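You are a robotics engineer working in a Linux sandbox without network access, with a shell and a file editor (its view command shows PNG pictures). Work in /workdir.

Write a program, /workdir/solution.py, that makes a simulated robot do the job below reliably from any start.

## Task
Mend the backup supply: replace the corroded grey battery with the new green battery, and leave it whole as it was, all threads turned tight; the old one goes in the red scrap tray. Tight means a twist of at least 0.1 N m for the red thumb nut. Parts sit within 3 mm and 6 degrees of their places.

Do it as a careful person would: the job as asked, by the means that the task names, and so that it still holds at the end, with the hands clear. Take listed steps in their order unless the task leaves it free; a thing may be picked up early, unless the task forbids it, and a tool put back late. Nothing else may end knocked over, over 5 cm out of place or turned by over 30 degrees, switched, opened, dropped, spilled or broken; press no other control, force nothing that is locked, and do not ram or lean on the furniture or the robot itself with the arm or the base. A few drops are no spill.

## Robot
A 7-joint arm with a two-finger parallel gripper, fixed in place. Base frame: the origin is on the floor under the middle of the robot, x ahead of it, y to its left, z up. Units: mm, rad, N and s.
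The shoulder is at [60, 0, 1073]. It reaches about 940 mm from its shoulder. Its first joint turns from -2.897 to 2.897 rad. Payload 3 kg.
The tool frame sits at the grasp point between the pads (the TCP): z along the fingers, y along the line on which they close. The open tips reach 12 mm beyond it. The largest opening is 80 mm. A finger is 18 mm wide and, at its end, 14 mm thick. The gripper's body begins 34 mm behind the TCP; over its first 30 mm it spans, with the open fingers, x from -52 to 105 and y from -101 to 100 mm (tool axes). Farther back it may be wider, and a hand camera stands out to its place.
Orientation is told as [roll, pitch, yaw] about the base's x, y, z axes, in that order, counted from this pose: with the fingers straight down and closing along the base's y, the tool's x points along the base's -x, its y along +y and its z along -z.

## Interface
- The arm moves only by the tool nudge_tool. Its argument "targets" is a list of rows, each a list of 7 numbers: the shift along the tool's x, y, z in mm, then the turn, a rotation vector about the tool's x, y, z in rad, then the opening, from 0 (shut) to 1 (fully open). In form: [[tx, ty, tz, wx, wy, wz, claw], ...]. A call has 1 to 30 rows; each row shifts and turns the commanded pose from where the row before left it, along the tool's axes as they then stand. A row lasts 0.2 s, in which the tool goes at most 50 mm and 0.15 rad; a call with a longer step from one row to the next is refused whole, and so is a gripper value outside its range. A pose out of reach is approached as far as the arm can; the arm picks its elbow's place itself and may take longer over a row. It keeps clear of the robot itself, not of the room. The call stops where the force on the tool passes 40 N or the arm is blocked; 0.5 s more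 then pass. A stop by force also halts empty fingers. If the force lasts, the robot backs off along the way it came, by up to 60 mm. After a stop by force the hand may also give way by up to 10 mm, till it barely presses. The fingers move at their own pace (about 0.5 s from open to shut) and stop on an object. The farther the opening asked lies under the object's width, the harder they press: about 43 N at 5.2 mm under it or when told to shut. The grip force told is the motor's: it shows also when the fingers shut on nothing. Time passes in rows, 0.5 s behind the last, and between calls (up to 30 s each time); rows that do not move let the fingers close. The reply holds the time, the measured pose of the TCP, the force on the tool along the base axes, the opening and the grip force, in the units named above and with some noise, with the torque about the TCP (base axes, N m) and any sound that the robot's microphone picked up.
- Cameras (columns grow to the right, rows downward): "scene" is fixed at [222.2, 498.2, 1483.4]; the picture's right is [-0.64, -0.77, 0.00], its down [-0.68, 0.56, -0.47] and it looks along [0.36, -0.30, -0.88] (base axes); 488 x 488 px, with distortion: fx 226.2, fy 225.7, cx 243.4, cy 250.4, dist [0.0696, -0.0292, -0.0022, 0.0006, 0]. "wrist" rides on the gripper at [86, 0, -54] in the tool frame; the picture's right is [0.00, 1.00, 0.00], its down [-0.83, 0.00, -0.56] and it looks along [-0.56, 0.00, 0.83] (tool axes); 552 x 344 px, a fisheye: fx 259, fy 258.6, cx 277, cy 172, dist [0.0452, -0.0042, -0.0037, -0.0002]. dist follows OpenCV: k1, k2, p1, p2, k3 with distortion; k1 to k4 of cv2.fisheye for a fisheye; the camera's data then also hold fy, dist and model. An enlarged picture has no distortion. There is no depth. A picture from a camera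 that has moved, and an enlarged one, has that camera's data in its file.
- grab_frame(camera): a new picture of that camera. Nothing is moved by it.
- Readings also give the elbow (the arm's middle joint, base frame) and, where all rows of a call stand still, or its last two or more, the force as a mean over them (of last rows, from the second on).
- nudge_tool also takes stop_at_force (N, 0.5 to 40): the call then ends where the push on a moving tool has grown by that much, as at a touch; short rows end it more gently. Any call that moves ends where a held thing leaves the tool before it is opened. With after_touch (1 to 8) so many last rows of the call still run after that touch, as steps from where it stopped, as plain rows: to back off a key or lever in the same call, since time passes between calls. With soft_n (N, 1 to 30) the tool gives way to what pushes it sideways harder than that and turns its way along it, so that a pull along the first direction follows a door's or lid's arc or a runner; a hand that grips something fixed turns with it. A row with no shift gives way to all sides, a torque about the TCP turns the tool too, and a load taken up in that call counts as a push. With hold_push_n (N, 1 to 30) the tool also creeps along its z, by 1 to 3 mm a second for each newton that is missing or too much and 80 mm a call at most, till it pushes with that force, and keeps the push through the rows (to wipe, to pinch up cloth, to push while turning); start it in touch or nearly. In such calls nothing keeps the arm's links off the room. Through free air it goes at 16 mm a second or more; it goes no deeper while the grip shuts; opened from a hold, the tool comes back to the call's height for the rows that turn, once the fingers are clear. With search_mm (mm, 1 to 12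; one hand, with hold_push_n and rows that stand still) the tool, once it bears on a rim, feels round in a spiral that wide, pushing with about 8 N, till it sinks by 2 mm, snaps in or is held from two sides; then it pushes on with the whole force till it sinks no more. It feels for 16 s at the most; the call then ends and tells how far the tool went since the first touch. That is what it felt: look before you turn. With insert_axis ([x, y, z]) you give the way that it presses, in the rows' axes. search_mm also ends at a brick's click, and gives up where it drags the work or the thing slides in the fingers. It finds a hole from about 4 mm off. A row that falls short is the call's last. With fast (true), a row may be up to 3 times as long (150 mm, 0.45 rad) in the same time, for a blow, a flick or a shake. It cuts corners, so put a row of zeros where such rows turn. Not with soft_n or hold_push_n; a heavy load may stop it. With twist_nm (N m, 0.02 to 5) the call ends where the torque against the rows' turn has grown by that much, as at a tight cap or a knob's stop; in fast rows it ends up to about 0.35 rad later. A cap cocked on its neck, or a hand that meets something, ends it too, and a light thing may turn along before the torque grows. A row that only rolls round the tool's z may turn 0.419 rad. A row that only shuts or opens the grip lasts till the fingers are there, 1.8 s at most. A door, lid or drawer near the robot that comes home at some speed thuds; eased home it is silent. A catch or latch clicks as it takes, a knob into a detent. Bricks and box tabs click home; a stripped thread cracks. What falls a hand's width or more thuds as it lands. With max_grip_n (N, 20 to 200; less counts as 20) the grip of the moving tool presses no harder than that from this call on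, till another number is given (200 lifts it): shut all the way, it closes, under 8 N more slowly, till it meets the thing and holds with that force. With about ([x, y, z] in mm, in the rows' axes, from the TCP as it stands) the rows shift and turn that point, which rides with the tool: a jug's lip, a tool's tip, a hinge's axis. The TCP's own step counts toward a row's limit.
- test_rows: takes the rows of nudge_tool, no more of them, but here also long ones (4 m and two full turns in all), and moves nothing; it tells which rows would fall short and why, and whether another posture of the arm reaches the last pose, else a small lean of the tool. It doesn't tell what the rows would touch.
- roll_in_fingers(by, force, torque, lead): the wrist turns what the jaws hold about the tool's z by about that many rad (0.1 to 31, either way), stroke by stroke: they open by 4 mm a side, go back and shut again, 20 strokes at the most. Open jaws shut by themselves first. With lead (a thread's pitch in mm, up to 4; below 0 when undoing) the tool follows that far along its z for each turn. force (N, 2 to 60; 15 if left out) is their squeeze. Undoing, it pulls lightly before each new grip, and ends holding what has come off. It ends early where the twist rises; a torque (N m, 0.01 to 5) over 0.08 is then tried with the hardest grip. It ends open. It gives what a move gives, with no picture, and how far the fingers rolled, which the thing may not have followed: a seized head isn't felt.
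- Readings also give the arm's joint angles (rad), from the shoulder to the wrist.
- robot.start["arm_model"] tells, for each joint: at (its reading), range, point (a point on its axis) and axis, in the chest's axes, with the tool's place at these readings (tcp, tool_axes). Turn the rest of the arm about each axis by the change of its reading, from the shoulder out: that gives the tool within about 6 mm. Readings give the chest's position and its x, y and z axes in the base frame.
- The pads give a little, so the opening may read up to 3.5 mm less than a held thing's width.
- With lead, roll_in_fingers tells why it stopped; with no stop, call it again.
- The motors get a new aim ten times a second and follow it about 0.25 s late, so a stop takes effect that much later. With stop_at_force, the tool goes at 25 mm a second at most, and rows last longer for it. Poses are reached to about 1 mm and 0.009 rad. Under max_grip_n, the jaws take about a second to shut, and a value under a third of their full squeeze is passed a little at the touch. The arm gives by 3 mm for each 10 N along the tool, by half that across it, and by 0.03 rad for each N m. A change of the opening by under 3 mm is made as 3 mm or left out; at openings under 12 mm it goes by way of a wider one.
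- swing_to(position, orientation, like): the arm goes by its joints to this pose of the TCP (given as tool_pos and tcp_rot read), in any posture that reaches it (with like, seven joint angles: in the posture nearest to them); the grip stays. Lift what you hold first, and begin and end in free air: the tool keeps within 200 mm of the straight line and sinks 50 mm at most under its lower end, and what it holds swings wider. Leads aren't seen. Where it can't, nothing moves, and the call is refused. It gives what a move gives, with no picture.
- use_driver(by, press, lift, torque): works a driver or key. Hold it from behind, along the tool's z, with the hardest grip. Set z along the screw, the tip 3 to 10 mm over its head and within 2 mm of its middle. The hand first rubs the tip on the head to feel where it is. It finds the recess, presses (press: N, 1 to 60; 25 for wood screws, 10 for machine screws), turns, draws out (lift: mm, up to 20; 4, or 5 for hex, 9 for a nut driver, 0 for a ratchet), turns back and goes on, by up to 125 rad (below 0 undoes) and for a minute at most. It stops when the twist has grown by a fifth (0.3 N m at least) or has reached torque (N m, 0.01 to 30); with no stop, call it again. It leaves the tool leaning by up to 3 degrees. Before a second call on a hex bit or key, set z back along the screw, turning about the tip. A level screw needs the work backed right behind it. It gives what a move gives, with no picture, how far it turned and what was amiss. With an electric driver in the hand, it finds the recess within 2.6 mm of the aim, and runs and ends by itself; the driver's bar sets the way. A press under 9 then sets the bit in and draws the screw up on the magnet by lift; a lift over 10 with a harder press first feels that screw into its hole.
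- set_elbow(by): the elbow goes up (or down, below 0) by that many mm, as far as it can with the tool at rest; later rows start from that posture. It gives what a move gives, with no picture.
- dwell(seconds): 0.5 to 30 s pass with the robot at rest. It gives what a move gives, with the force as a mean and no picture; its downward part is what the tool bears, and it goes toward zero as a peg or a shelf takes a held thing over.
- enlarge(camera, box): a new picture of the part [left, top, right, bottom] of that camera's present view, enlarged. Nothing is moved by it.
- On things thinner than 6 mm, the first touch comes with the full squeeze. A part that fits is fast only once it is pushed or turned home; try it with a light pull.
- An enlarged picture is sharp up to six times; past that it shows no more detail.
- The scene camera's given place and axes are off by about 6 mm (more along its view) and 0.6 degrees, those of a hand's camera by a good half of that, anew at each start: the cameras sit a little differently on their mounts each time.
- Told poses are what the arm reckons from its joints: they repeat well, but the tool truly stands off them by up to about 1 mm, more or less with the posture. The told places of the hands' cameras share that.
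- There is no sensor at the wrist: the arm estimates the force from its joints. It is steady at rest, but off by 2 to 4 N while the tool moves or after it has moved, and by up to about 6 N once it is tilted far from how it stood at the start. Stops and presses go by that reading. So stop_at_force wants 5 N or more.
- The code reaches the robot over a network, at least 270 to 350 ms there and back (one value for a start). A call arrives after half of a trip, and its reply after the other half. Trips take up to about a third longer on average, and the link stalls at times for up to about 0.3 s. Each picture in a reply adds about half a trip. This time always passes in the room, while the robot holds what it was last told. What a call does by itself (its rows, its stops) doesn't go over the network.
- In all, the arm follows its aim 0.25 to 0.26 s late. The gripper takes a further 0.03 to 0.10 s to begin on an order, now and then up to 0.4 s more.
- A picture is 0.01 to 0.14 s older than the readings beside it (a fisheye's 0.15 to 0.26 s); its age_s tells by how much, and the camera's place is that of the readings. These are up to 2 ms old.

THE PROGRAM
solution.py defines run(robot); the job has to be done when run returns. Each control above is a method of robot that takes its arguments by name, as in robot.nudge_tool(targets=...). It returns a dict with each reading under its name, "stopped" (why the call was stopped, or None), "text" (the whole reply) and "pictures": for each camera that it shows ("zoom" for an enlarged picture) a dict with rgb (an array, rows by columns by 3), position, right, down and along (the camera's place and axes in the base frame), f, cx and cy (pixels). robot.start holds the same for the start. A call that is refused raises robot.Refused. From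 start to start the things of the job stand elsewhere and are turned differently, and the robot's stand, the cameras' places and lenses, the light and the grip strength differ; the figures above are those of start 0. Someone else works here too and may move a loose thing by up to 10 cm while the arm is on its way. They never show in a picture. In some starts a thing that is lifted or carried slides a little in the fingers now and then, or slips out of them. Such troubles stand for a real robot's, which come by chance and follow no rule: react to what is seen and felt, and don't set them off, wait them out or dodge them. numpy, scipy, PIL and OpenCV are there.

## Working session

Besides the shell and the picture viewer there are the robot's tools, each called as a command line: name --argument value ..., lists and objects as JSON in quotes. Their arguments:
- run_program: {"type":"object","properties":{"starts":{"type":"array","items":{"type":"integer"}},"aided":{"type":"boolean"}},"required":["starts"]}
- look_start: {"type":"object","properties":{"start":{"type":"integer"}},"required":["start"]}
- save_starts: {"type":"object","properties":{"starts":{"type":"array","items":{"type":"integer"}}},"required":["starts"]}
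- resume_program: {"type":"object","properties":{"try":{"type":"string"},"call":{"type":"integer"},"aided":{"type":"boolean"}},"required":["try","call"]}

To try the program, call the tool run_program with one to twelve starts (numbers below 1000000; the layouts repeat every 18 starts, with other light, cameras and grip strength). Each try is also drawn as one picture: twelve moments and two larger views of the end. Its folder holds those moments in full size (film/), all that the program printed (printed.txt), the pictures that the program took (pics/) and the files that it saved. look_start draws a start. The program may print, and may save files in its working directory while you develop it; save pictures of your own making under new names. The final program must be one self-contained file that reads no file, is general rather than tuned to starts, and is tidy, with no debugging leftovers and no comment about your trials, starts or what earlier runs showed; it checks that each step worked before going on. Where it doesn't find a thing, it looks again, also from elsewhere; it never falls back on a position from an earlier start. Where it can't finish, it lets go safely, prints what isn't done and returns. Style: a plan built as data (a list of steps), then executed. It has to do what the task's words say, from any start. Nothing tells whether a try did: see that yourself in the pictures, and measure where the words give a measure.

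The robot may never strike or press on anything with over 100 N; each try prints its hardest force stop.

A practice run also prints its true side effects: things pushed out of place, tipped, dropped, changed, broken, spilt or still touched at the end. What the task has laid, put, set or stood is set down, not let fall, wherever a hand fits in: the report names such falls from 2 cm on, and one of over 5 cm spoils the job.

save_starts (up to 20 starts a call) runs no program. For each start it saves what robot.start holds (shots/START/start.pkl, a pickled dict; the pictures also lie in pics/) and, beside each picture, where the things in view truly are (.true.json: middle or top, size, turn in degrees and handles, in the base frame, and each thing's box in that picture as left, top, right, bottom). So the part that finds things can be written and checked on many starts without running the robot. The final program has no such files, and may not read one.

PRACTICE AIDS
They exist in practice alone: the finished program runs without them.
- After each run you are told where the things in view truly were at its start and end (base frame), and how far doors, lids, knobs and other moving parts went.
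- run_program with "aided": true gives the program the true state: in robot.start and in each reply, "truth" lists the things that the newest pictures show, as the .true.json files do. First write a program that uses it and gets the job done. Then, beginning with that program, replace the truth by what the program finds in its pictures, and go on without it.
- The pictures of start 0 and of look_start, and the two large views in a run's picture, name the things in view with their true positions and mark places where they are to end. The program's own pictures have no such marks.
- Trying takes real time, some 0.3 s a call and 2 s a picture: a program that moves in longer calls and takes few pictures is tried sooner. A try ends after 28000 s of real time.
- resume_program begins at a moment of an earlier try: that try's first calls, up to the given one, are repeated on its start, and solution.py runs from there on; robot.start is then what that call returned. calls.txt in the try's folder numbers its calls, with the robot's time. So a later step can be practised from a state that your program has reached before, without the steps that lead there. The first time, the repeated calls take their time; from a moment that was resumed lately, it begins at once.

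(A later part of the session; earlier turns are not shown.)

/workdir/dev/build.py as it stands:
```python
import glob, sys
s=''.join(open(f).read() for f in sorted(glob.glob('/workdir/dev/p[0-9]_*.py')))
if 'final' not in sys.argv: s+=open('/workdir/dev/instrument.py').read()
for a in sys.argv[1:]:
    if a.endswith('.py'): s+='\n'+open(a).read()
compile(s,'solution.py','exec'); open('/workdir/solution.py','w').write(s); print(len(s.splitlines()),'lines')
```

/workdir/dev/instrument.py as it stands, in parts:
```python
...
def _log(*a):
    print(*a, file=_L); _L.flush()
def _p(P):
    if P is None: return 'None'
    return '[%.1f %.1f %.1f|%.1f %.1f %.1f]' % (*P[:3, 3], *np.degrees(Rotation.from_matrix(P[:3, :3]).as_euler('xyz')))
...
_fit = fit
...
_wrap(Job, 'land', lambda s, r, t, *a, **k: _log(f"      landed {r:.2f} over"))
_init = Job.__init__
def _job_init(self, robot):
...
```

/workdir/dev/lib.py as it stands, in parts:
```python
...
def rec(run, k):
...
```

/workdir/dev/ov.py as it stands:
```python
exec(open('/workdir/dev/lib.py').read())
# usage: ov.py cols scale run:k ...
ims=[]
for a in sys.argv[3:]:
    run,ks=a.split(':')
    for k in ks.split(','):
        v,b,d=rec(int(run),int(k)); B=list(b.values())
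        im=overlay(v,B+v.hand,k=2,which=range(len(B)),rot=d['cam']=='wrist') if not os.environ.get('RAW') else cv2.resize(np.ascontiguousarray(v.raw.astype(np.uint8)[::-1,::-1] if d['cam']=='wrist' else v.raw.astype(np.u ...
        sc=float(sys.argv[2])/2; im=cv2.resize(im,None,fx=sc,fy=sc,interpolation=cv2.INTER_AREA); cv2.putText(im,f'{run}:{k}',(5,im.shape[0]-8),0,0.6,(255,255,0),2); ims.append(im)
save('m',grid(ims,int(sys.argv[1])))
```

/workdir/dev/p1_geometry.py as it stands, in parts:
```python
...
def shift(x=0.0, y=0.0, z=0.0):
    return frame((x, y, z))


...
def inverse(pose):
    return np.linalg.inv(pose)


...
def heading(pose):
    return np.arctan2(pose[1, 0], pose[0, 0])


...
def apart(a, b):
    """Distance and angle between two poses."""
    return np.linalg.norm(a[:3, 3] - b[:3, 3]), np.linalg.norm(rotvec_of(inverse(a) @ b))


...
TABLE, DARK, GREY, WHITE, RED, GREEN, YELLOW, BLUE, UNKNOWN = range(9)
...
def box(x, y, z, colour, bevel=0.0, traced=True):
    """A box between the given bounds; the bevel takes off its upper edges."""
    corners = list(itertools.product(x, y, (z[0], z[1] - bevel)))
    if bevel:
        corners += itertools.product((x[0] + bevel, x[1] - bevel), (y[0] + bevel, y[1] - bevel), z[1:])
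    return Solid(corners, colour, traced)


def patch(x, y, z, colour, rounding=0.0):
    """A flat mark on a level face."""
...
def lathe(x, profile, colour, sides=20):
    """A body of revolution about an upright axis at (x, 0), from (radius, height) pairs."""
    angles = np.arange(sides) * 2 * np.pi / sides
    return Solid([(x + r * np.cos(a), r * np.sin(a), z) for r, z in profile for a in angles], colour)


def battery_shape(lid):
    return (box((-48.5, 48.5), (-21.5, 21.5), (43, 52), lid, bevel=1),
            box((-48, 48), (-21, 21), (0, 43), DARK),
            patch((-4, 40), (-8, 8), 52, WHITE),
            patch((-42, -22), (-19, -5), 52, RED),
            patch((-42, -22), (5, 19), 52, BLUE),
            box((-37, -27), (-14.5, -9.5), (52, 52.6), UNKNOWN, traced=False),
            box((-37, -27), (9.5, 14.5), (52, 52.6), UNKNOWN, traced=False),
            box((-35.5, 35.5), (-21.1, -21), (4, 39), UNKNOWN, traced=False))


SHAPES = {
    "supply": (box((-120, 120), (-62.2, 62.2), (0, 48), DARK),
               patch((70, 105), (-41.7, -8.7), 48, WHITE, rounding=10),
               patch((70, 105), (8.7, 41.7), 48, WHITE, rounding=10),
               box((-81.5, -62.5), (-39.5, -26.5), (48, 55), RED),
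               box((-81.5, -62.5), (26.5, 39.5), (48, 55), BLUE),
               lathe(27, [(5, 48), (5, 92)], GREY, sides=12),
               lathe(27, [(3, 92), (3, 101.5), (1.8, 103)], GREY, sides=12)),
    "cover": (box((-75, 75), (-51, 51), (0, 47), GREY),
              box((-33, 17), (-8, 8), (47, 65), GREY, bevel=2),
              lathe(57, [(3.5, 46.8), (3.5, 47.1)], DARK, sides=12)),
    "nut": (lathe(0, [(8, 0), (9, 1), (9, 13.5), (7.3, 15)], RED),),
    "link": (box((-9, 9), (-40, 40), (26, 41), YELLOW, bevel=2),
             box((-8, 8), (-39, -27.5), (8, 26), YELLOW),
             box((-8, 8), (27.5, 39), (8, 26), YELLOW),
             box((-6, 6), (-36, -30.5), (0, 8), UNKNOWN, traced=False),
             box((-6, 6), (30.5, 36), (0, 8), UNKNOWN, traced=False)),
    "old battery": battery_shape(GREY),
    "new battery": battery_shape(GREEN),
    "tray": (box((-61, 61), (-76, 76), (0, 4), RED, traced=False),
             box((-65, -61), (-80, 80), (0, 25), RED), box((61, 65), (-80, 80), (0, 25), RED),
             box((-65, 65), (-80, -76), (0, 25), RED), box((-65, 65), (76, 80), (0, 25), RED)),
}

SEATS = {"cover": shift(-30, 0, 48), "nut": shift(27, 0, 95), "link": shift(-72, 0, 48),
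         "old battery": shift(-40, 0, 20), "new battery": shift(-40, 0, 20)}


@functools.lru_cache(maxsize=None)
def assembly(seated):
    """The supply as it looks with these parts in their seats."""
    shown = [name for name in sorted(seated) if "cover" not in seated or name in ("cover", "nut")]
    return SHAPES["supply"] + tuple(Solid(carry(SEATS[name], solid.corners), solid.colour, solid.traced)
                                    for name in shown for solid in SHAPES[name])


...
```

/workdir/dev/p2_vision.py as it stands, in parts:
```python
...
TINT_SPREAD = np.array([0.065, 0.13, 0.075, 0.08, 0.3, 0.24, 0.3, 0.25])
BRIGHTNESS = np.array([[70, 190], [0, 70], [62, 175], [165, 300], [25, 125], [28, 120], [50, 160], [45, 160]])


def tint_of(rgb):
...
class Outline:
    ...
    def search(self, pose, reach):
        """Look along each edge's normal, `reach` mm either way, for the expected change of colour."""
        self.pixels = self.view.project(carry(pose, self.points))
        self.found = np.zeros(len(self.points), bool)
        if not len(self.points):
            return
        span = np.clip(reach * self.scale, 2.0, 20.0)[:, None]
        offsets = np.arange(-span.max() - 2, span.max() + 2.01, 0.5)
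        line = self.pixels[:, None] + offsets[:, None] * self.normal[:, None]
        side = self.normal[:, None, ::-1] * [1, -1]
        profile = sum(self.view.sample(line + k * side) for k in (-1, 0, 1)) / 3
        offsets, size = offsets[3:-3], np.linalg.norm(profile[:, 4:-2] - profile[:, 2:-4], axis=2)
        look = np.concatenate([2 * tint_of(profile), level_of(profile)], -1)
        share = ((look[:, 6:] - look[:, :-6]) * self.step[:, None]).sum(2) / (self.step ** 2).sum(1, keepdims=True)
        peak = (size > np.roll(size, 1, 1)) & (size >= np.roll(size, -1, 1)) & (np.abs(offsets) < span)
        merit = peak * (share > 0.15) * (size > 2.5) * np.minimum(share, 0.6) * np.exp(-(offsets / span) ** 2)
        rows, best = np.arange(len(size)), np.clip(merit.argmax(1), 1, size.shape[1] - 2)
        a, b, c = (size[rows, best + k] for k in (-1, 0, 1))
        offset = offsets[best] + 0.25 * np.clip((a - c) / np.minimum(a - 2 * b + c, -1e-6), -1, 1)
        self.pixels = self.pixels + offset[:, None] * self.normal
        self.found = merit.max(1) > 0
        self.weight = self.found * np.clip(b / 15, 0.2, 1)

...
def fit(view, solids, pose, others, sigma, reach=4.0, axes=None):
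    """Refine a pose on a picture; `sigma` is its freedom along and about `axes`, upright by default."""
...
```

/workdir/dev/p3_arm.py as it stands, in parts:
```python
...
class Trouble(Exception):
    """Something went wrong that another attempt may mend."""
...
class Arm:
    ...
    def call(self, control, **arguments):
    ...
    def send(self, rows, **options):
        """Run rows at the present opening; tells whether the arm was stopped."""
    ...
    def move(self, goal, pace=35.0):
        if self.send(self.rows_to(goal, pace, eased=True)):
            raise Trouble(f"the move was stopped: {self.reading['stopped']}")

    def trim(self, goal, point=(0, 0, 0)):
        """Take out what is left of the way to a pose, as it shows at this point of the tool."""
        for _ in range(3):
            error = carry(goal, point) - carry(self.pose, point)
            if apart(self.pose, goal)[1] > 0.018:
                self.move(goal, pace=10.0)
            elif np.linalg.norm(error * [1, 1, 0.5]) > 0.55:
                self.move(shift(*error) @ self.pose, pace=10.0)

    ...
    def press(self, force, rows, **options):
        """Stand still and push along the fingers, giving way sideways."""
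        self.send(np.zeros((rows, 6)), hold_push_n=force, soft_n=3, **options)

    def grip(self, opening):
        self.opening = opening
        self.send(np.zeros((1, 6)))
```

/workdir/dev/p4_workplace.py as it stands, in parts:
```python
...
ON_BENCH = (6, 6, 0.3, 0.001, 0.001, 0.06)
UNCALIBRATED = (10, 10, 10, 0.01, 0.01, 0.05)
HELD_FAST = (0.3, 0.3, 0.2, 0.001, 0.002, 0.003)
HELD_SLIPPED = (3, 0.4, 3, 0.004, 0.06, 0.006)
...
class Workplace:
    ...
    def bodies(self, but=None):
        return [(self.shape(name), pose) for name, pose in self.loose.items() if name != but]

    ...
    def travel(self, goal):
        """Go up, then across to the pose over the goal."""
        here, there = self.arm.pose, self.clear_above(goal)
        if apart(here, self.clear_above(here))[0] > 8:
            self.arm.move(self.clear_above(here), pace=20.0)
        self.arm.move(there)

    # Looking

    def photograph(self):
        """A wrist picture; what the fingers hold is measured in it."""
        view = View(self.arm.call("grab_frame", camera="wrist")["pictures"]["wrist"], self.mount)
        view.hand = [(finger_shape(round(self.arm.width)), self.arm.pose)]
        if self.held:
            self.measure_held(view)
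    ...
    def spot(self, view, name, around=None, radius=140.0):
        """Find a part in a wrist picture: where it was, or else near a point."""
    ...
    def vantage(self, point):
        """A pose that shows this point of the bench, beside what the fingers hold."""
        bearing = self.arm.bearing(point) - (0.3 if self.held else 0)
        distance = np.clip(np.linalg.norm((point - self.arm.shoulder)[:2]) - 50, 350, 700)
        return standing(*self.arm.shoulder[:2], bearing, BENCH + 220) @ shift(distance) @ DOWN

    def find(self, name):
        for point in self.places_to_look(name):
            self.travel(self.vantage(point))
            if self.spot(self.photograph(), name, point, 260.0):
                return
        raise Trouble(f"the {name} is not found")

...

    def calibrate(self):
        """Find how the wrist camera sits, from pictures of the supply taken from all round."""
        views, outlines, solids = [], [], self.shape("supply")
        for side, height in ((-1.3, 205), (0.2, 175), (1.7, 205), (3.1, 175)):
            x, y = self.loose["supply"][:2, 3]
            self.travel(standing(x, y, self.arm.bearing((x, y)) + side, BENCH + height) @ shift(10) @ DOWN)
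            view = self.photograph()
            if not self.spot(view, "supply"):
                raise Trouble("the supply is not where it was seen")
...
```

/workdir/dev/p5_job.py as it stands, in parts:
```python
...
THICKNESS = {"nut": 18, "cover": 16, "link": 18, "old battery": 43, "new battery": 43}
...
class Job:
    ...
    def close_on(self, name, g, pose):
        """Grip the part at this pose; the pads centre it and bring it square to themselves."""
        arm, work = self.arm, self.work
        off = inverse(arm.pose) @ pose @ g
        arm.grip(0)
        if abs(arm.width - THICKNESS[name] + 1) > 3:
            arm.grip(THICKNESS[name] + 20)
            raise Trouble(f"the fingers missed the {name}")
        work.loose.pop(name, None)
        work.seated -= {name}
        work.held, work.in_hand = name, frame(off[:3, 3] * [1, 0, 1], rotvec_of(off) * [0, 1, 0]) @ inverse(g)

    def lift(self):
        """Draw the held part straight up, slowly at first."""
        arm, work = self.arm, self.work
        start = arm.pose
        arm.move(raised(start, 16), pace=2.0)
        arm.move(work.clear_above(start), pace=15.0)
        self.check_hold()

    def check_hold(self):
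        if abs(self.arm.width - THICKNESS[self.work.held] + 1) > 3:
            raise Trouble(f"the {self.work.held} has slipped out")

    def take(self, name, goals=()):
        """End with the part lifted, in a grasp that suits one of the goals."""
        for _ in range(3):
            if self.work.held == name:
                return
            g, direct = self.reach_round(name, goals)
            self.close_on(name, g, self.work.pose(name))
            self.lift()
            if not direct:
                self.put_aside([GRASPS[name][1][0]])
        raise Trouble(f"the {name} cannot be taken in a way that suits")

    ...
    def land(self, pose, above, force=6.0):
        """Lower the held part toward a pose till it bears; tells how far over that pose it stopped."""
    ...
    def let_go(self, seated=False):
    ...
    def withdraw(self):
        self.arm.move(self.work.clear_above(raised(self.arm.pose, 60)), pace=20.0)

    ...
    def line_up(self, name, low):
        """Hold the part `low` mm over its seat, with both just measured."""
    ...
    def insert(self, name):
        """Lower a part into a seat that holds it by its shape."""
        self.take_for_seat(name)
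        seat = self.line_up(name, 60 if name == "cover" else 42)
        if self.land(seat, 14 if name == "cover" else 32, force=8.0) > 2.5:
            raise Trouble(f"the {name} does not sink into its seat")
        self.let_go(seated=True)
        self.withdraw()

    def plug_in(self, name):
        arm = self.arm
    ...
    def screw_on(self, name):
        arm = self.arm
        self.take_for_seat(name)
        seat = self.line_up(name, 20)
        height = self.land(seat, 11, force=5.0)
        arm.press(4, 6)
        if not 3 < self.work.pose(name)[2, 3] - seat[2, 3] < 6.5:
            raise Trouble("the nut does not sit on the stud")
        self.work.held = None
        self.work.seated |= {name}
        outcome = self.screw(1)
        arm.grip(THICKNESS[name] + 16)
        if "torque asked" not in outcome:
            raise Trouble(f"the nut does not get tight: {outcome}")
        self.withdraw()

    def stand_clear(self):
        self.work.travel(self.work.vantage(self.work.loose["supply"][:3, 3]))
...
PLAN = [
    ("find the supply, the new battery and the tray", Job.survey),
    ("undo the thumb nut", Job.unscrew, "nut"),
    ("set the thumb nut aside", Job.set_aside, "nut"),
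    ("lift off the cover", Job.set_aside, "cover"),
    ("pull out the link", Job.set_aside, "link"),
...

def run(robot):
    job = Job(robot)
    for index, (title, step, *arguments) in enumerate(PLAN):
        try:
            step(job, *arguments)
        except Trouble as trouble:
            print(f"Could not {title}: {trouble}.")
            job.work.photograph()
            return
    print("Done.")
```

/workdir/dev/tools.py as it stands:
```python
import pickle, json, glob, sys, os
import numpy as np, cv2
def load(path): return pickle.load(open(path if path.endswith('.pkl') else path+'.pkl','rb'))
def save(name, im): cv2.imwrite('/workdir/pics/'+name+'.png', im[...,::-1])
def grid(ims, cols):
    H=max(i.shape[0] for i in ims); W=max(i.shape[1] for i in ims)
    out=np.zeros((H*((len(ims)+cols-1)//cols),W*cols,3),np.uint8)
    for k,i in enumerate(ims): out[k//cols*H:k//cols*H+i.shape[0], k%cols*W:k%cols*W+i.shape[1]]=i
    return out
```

View /workdir/runs/016_start15/film.png

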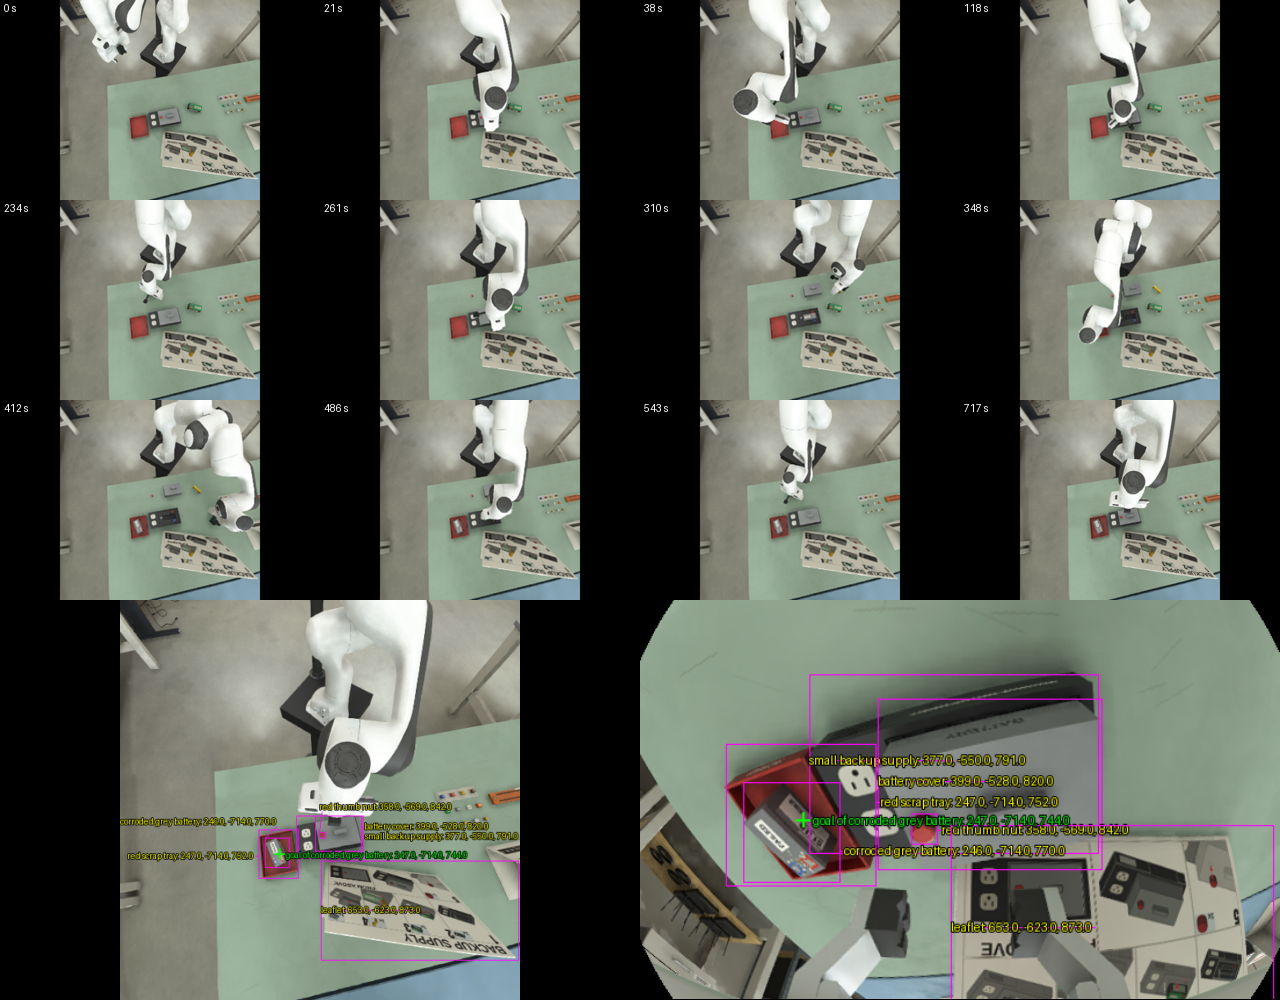

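```bash
cd /workdir && python3 dev/ov.py 3 1 16:2,8,12,14,16,20,22,24,28 2>&1 | tail -3; cat runs/016_start15/calls.txt | head -3; cat shots/15/pics/*scene.true.json | head -c 2500
```

```text
1 6.7 s nudge_tool
2 7.0 s grab_frame
3 11.2 s nudge_tool
{"time_s": 0.0, "things": [{"name": "small backup supply", "centre": [378.0, -550.0, 791.0], "size": [240.0, 125.0, 103.0], "yaw": -135.0, "tilt": 0, "foot_top_z": [740.0, 843.0], "box": [215, 263, 296, 315]}, {"name": "new green battery", "centre": [537.0, -339.0, 766.0], "size": [97.0, 43.0, 52.0], "yaw": 16.0, "tilt": 0, "foot_top_z": [740.0, 792.0], "box": [310, 251, 347, 274]}, {"name": "battery cover", "centre": [399.0, -529.0, 820.0], "size": [150.0, 102.0, 65.0], "yaw": -135.0, "tilt": 0, "foot_top_z": [788.0, 853.0], "box": [238, 263, 294, 306]}, {"name": "red thumb nut", "centre": [359.0, -569.0, 842.0], "size": [18.0, 18.0, 15.0], "yaw": -135.0, "tilt": 0, "foot_top_z": [835.0, 850.0], "box": [243, 283, 250, 290]}, {"name": "red scrap tray", "top": [247.0, -714.0, 744.0], "size": [120.0, 150.0], "yaw": 45.0}]}
```

View /workdir/pics/m.png

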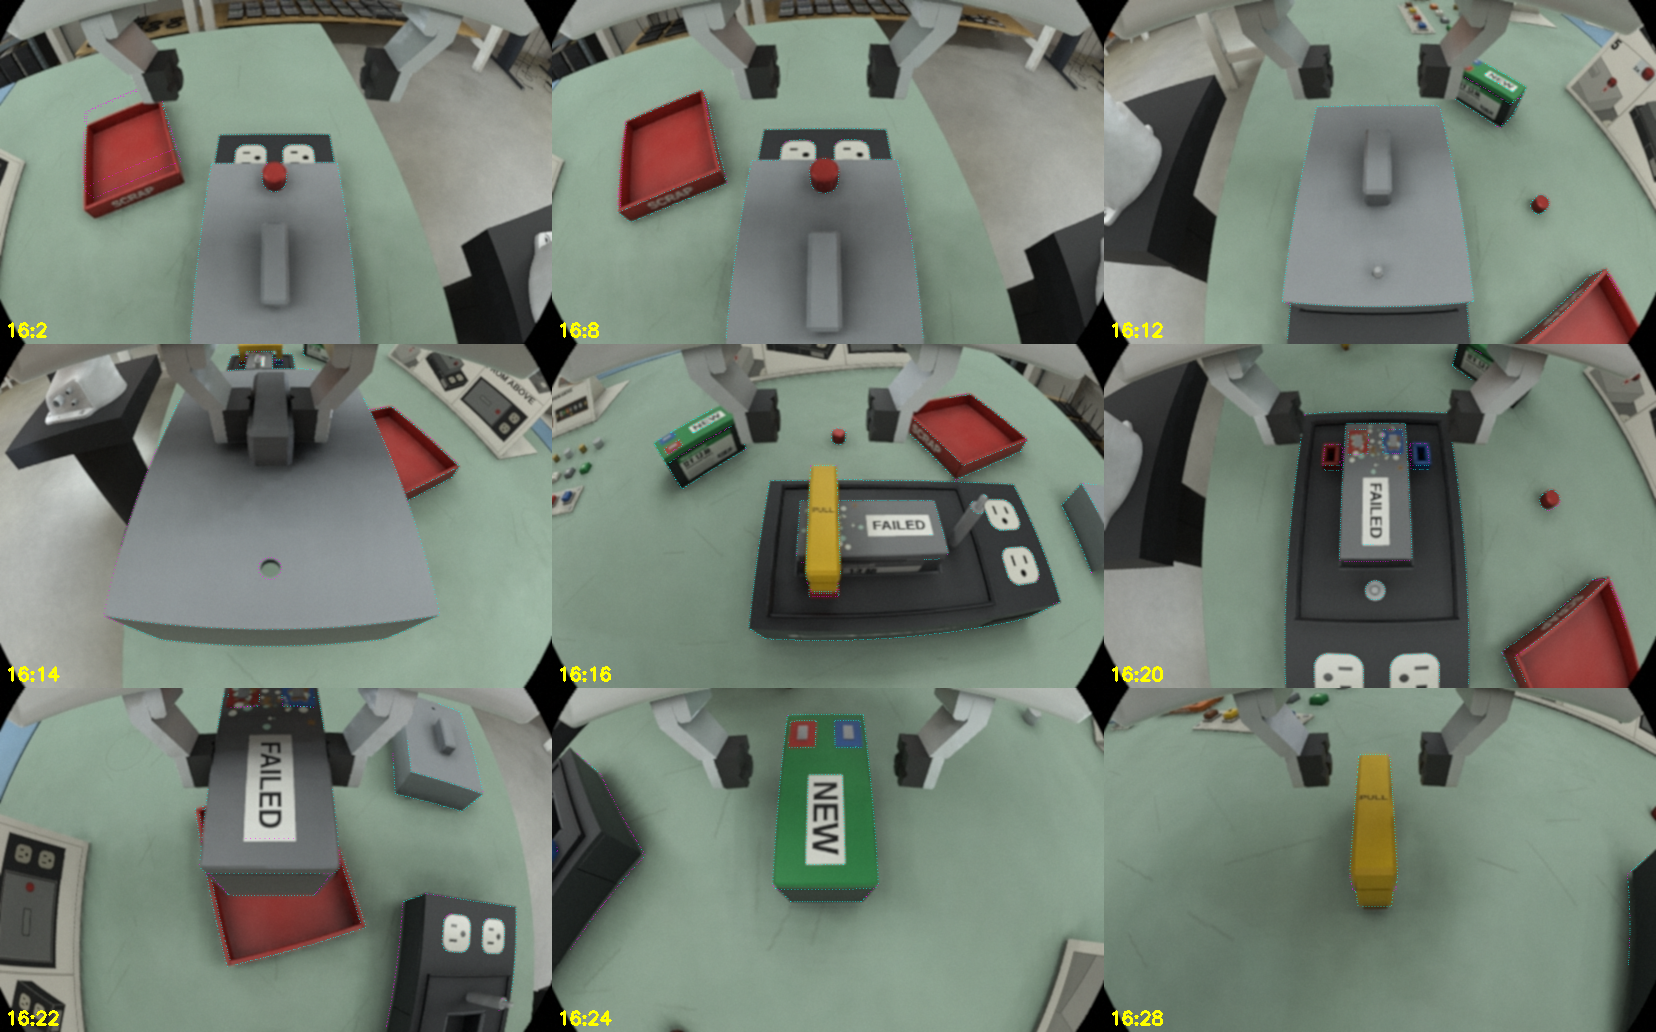

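```bash
cd /workdir && cp -r dev dev_bak_016 && python3 - <<'EOF'
import re
s=open('dev/p1_geometry.py').read()
a=s.index('def battery_shape(lid):'); b=s.index('@functools.lru_cache(maxsize=None)\ndef assembly')
s=s[:a]+'''def battery_shape(lid):
    return (box((-48.5, 48.5), (-21.5, 21.5), (44, 52), lid, bevel=1),
            box((-48.5, 48.5), (-21.5, 21.5), (0, 44), DARK),
            patch((-4, 40), (-8, 8), 52, WHITE),
            patch((-42, -22), (-19, -5), 52, RED),
            patch((-42, -22), (5, 19), 52, BLUE),
            box((-37, -27), (-14.5, -9.5), (52, 52.6), UNKNOWN, traced=False),
            box((-37, -27), (9.5, 14.5), (52, 52.6), UNKNOWN, traced=False),
            box((-35.5, 35.5), (-21.6, -21.5), (4, 39), UNKNOWN, traced=False))


def outlet_shape(y):
    return (patch((69.5, 103), (y - 16, y + 16), 48.5, WHITE, rounding=10),
            patch((83.1, 88.9), (y - 10.1, y - 4.3), 48.6, DARK, rounding=2.9),
            patch((77.9, 80.7), (y - 0.3, y + 9.1), 48.6, DARK),
            patch((91.4, 94.4), (y + 0.7, y + 8.2), 48.6, DARK))


SHAPES = {
    "supply": (box((-120, 120), (-62.5, 62.5), (0, 48), DARK), *outlet_shape(-25), *outlet_shape(25),
               box((-81.5, -62.5), (-40.2, -26.9), (48, 56), RED),
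               box((-81.5, -62.5), (26.9, 40.2), (48, 56), BLUE),
               lathe(27, [(5, 48), (5, 92)], GREY, sides=12),
               lathe(27, [(2.7, 92), (2.7, 101.5), (1.8, 103)], GREY, sides=12)),
    "cover": (box((-75, 75), (-51, 51), (0, 47), GREY),
              box((-33.4, 17.4), (-8.1, 8.1), (47, 65), GREY, bevel=2),
              lathe(57, [(2.9, 46.8), (2.9, 47.1)], DARK, sides=12)),
    "nut": (lathe(0, [(8.1, 0), (9, 1), (9, 13.7), (7.5, 15)], RED),),
    "link": (box((-9, 9), (-40, 40), (27, 41), YELLOW, bevel=2.3),
             box((-8.2, 8.2), (-39.4, -28.6), (8, 27), YELLOW),
             box((-8.2, 8.2), (28.6, 39.4), (8, 27), YELLOW),
             box((-6, 6), (-36.5, -31), (0, 8), UNKNOWN, traced=False),
             box((-6, 6), (31, 36.5), (0, 8), UNKNOWN, traced=False)),
    "old battery": battery_shape(GREY),
    "new battery": battery_shape(GREEN),
    "tray": (box((-61, 61), (-76, 76), (0, 4), RED, traced=False),
             box((-65, -61.2), (-80, 80), (0, 24.6), RED), box((61.2, 65), (-80, 80), (0, 24.6), RED),
             box((-65, 65), (-80, -76.2), (0, 24.6), RED), box((-65, 65), (76.2, 80), (0, 24.6), RED)),
}

SEATS = {"cover": shift(-30, 0, 48), "nut": shift(27, 0, 95), "link": shift(-72, 0, 48.2),
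         "old battery": shift(-40, 0, 20.2), "new battery": shift(-40, 0, 20.2)}


'''+s[b:]
open('dev/p1_geometry.py','w').write(s)
s=open('dev/p2_vision.py').read()
s=s.replace('''        self.pixels = self.pixels + offset[:, None] * self.normal
''','''        offset += BLOOM * np.clip(self.step[:, 2], -1, 1)
        self.pixels = self.pixels + offset[:, None] * self.normal
''')
s=s.replace('''BRIGHTNESS = np.array([[70, 190], [0, 70], [62, 175], [165, 300], [25, 125], [28, 120], [50, 160], [45, 160]])
''','''BRIGHTNESS = np.array([[70, 190], [0, 70], [62, 175], [165, 300], [25, 125], [28, 120], [50, 160], [45, 160]])
BLOOM = 0.23  # pixels by which a bright face spreads over a dark one
''')
open('dev/p2_vision.py','w').write(s)
EOF
cat > dev/t8.py <<'EOF'
exec(open('/workdir/dev/lib.py').read())
# supply measured with the cover in hand, against the pose measured just before
for r in sorted(glob.glob('runs/016*')):
    for f in sorted(glob.glob(r+'/v*.pkl')):
        d=load(f); st=d['after']
        if st['held']=='cover' and 'new battery' in st['seated']:
            v,b,d=rec(r,int(f[-7:-4])); p0=d['before']['loose']['supply']
            ih,s1=fit(v,SHAPES['cover'],b['cover'][1],v.hand,HELD_FAST,1.0,d['tool'])
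            oth=v.hand+[(SHAPES['cover'],ih)]
            p,s=fit(v,b['supply'][0],p0,oth,ON_BENCH,4)
            e=inverse(p0)@p; e0=inverse(p0)@st['loose']['supply']
            print(r,f[-8:],'new',np.round(e[:3,3],2),round(np.degrees(heading(e)),2),round(s,2),'old',np.round(e0[:3,3],2),'cover',round(s1,2),np.round((inverse(b['cover'][1])@ih)[:3,3],2))
EOF
python3 dev/t8.py
```

```text
runs/016_start0 v033.pkl new [-0.2   0.54 -0.12] 0.05 1.0 old [-2.26  0.36  0.12] cover 0.81 [-0.02  0.05 -0.1 ]
runs/016_start0 v034.pkl new [ 0.02 -0.43  0.12] -0.19 1.0 old [0. 0. 0.] cover 0.73 [0.03 0.03 0.07]
runs/016_start15 v037.pkl new [-0.08 -1.09  0.06] 0.06 1.0 old [-2.4  -1.2   0.07] cover 0.76 [0.03 0.1  0.14]
runs/016_start3 v035.pkl new [ 0.23 -1.01  0.09] 0.01 1.0 old [-1.73 -1.03  0.19] cover 0.68 [ 0.   -0.01  0.01]
runs/016_start3 v036.pkl new [0.01 0.33 0.08] -0.16 1.0 old [-0. -0.  0.] cover 0.8 [-0.01 -0.   -0.  ]
runs/016_start6 v036.pkl new [ 0.02 -1.04  0.05] 0.02 1.0 old [-2.01 -0.94  0.23] cover 0.84 [ 0.03 -0.04 -0.05]
runs/016_start6 v037.pkl new [-0.    0.07 -0.01] -0.07 1.0 old [0. 0. 0.] cover 0.74 [ 0.06 -0.03  0.  ]
runs/016_start9 v033.pkl new [-0.04 -0.09  0.02] 0.13 1.0 old [-2.04  0.13  0.  ] cover 0.84 [-0.    0.   -0.06]
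runs/016_start9 v034.pkl new [-0.01 -0.62 -0.03] -0.16 1.0 old [0. 0. 0.] cover 0.73 [-0.01 -0.01 -0.02]
```

```bash
cd /workdir && python3 - <<'EOF'
s=open('dev/p3_arm.py').read()
s=s.replace('''                self.move(shift(*error) @ self.pose, pace=10.0)''','''                self.move(shift(*0.6 * error) @ self.pose, pace=10.0)''')
open('dev/p3_arm.py','w').write(s)

s=open('dev/p4_workplace.py').read()
s=s.replace('''    def calibrate(self):''','''    def sits(self, name):
        """Whether a picture shows the part all the way down in its seat."""
        view = self.photograph()
        if not self.spot(view, "supply"):
            self.find("supply")
            view = self.photograph()
        seat = self.pose(name)
        others = [(assembly(self.seated - {name}), self.loose["supply"])] + self.bodies(but="supply") + view.hand
        pose, support = fit(view, SHAPES[name], seat, others, IN_SEAT, 4.0)
        distance, angle = apart(seat, pose)
        return support > 0.4 and distance < 2.2 and angle < 0.07

    def calibrate(self):''')
s=s.replace('''HELD_FAST =''','''IN_SEAT = (0.5, 0.5, 3, 0.02, 0.02, 0.02)
HELD_FAST =''')
open('dev/p4_workplace.py','w').write(s)

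s=open('dev/p5_job.py').read()
s=s.replace('''        if abs(arm.width - THICKNESS[name] + 1) > 3:
            arm.grip''','''        if not 0.6 < arm.width / THICKNESS[name] < 1.3:
            arm.grip''')
a=s.index('    def check_hold(self):'); b=s.index('    def take(self, name')
s=s[:a]+s[b:]
s=s.replace('self.check_hold()','self.work.check_hold()')
s=s.replace('''        self.let_go(seated=True)
        self.withdraw()
''','''        self.let_go(seated=True)
        self.withdraw()
        self.work.sits(name)
''')
s=s.replace('''            raise Trouble(f"the nut does not get tight: {outcome}")
        self.withdraw()
''','''            raise Trouble(f"the nut does not get tight: {outcome}")
        self.withdraw()
        self.work.sits(name)
''')
s=s.replace('''        seat = self.line_up(name, 60 if name == "cover" else 42)
        if self.land(seat, 14 if name == "cover" else 32, force=8.0) > 2.5:
            raise''','''        seat = self.line_up(name, 60 if name == "cover" else 42)
        if self.land(seat, 14 if name == "cover" else 32, force=8.0) > 1.8:
            self.arm.send(np.zeros((5, 6)), hold_push_n=10, search_mm=4, insert_axis=list(-self.arm.pose[2, :3]))
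            self.arm.press(2, 5)
        if self.work.pose(name)[2, 3] - seat[2, 3] > 1.8:
            raise''')
a=s.index('def run(robot):')
s=s[:a]+'''def run(robot):
    job = Job(robot)
    for index, (title, step, *arguments) in enumerate(PLAN):
        for attempt in range(3):
            try:
                step(job, *arguments)
                break
            except Trouble as trouble:
                print(f"Could not {title}: {trouble}.")
                job.withdraw()
                job.work.photograph()
                if any(name not in job.work.loose and name not in job.work.seated and name != job.work.held for name in SEATS):
                    job.arm.call("grab_frame", camera="scene")
                    job.arm.grip(80)
                    job.work.travel(job.work.vantage(job.arm.pose[:3, 3]))
                    job.work.photograph()
                    return
        else:
            return
    print("Done.")
'''
open('dev/p5_job.py','w').write(s)

s=open('dev/p4_workplace.py').read()
s=s.replace('''        self.arm.move(there)

''','''        self.arm.move(there)
        self.check_hold()

    def check_hold(self):
        if self.held and self.arm.width < 8:
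            name, self.held = self.held, None
            raise Trouble(f"the {name} has slipped out")

''')
open('dev/p4_workplace.py','w').write(s)

s=open('dev/instrument.py').read()
s=s.replace('''_init = Job.__init__''','''def _fit_log(view, solids, pose, others, sigma, *a, **k):
    r = _fit(view, solids, pose, others, sigma, *a, **k); _S['support'] = r[1]
    if sigma is IN_SEAT: _log(f"      in seat {_p(inverse(pose) @ r[0])} sup {r[1]:.2f}")
    return r
fit = _fit_log
_init = Job.__init__''')
open('dev/instrument.py','w').write(s)
EOF
python3 dev/build.py
```

```text
1237 lines
```

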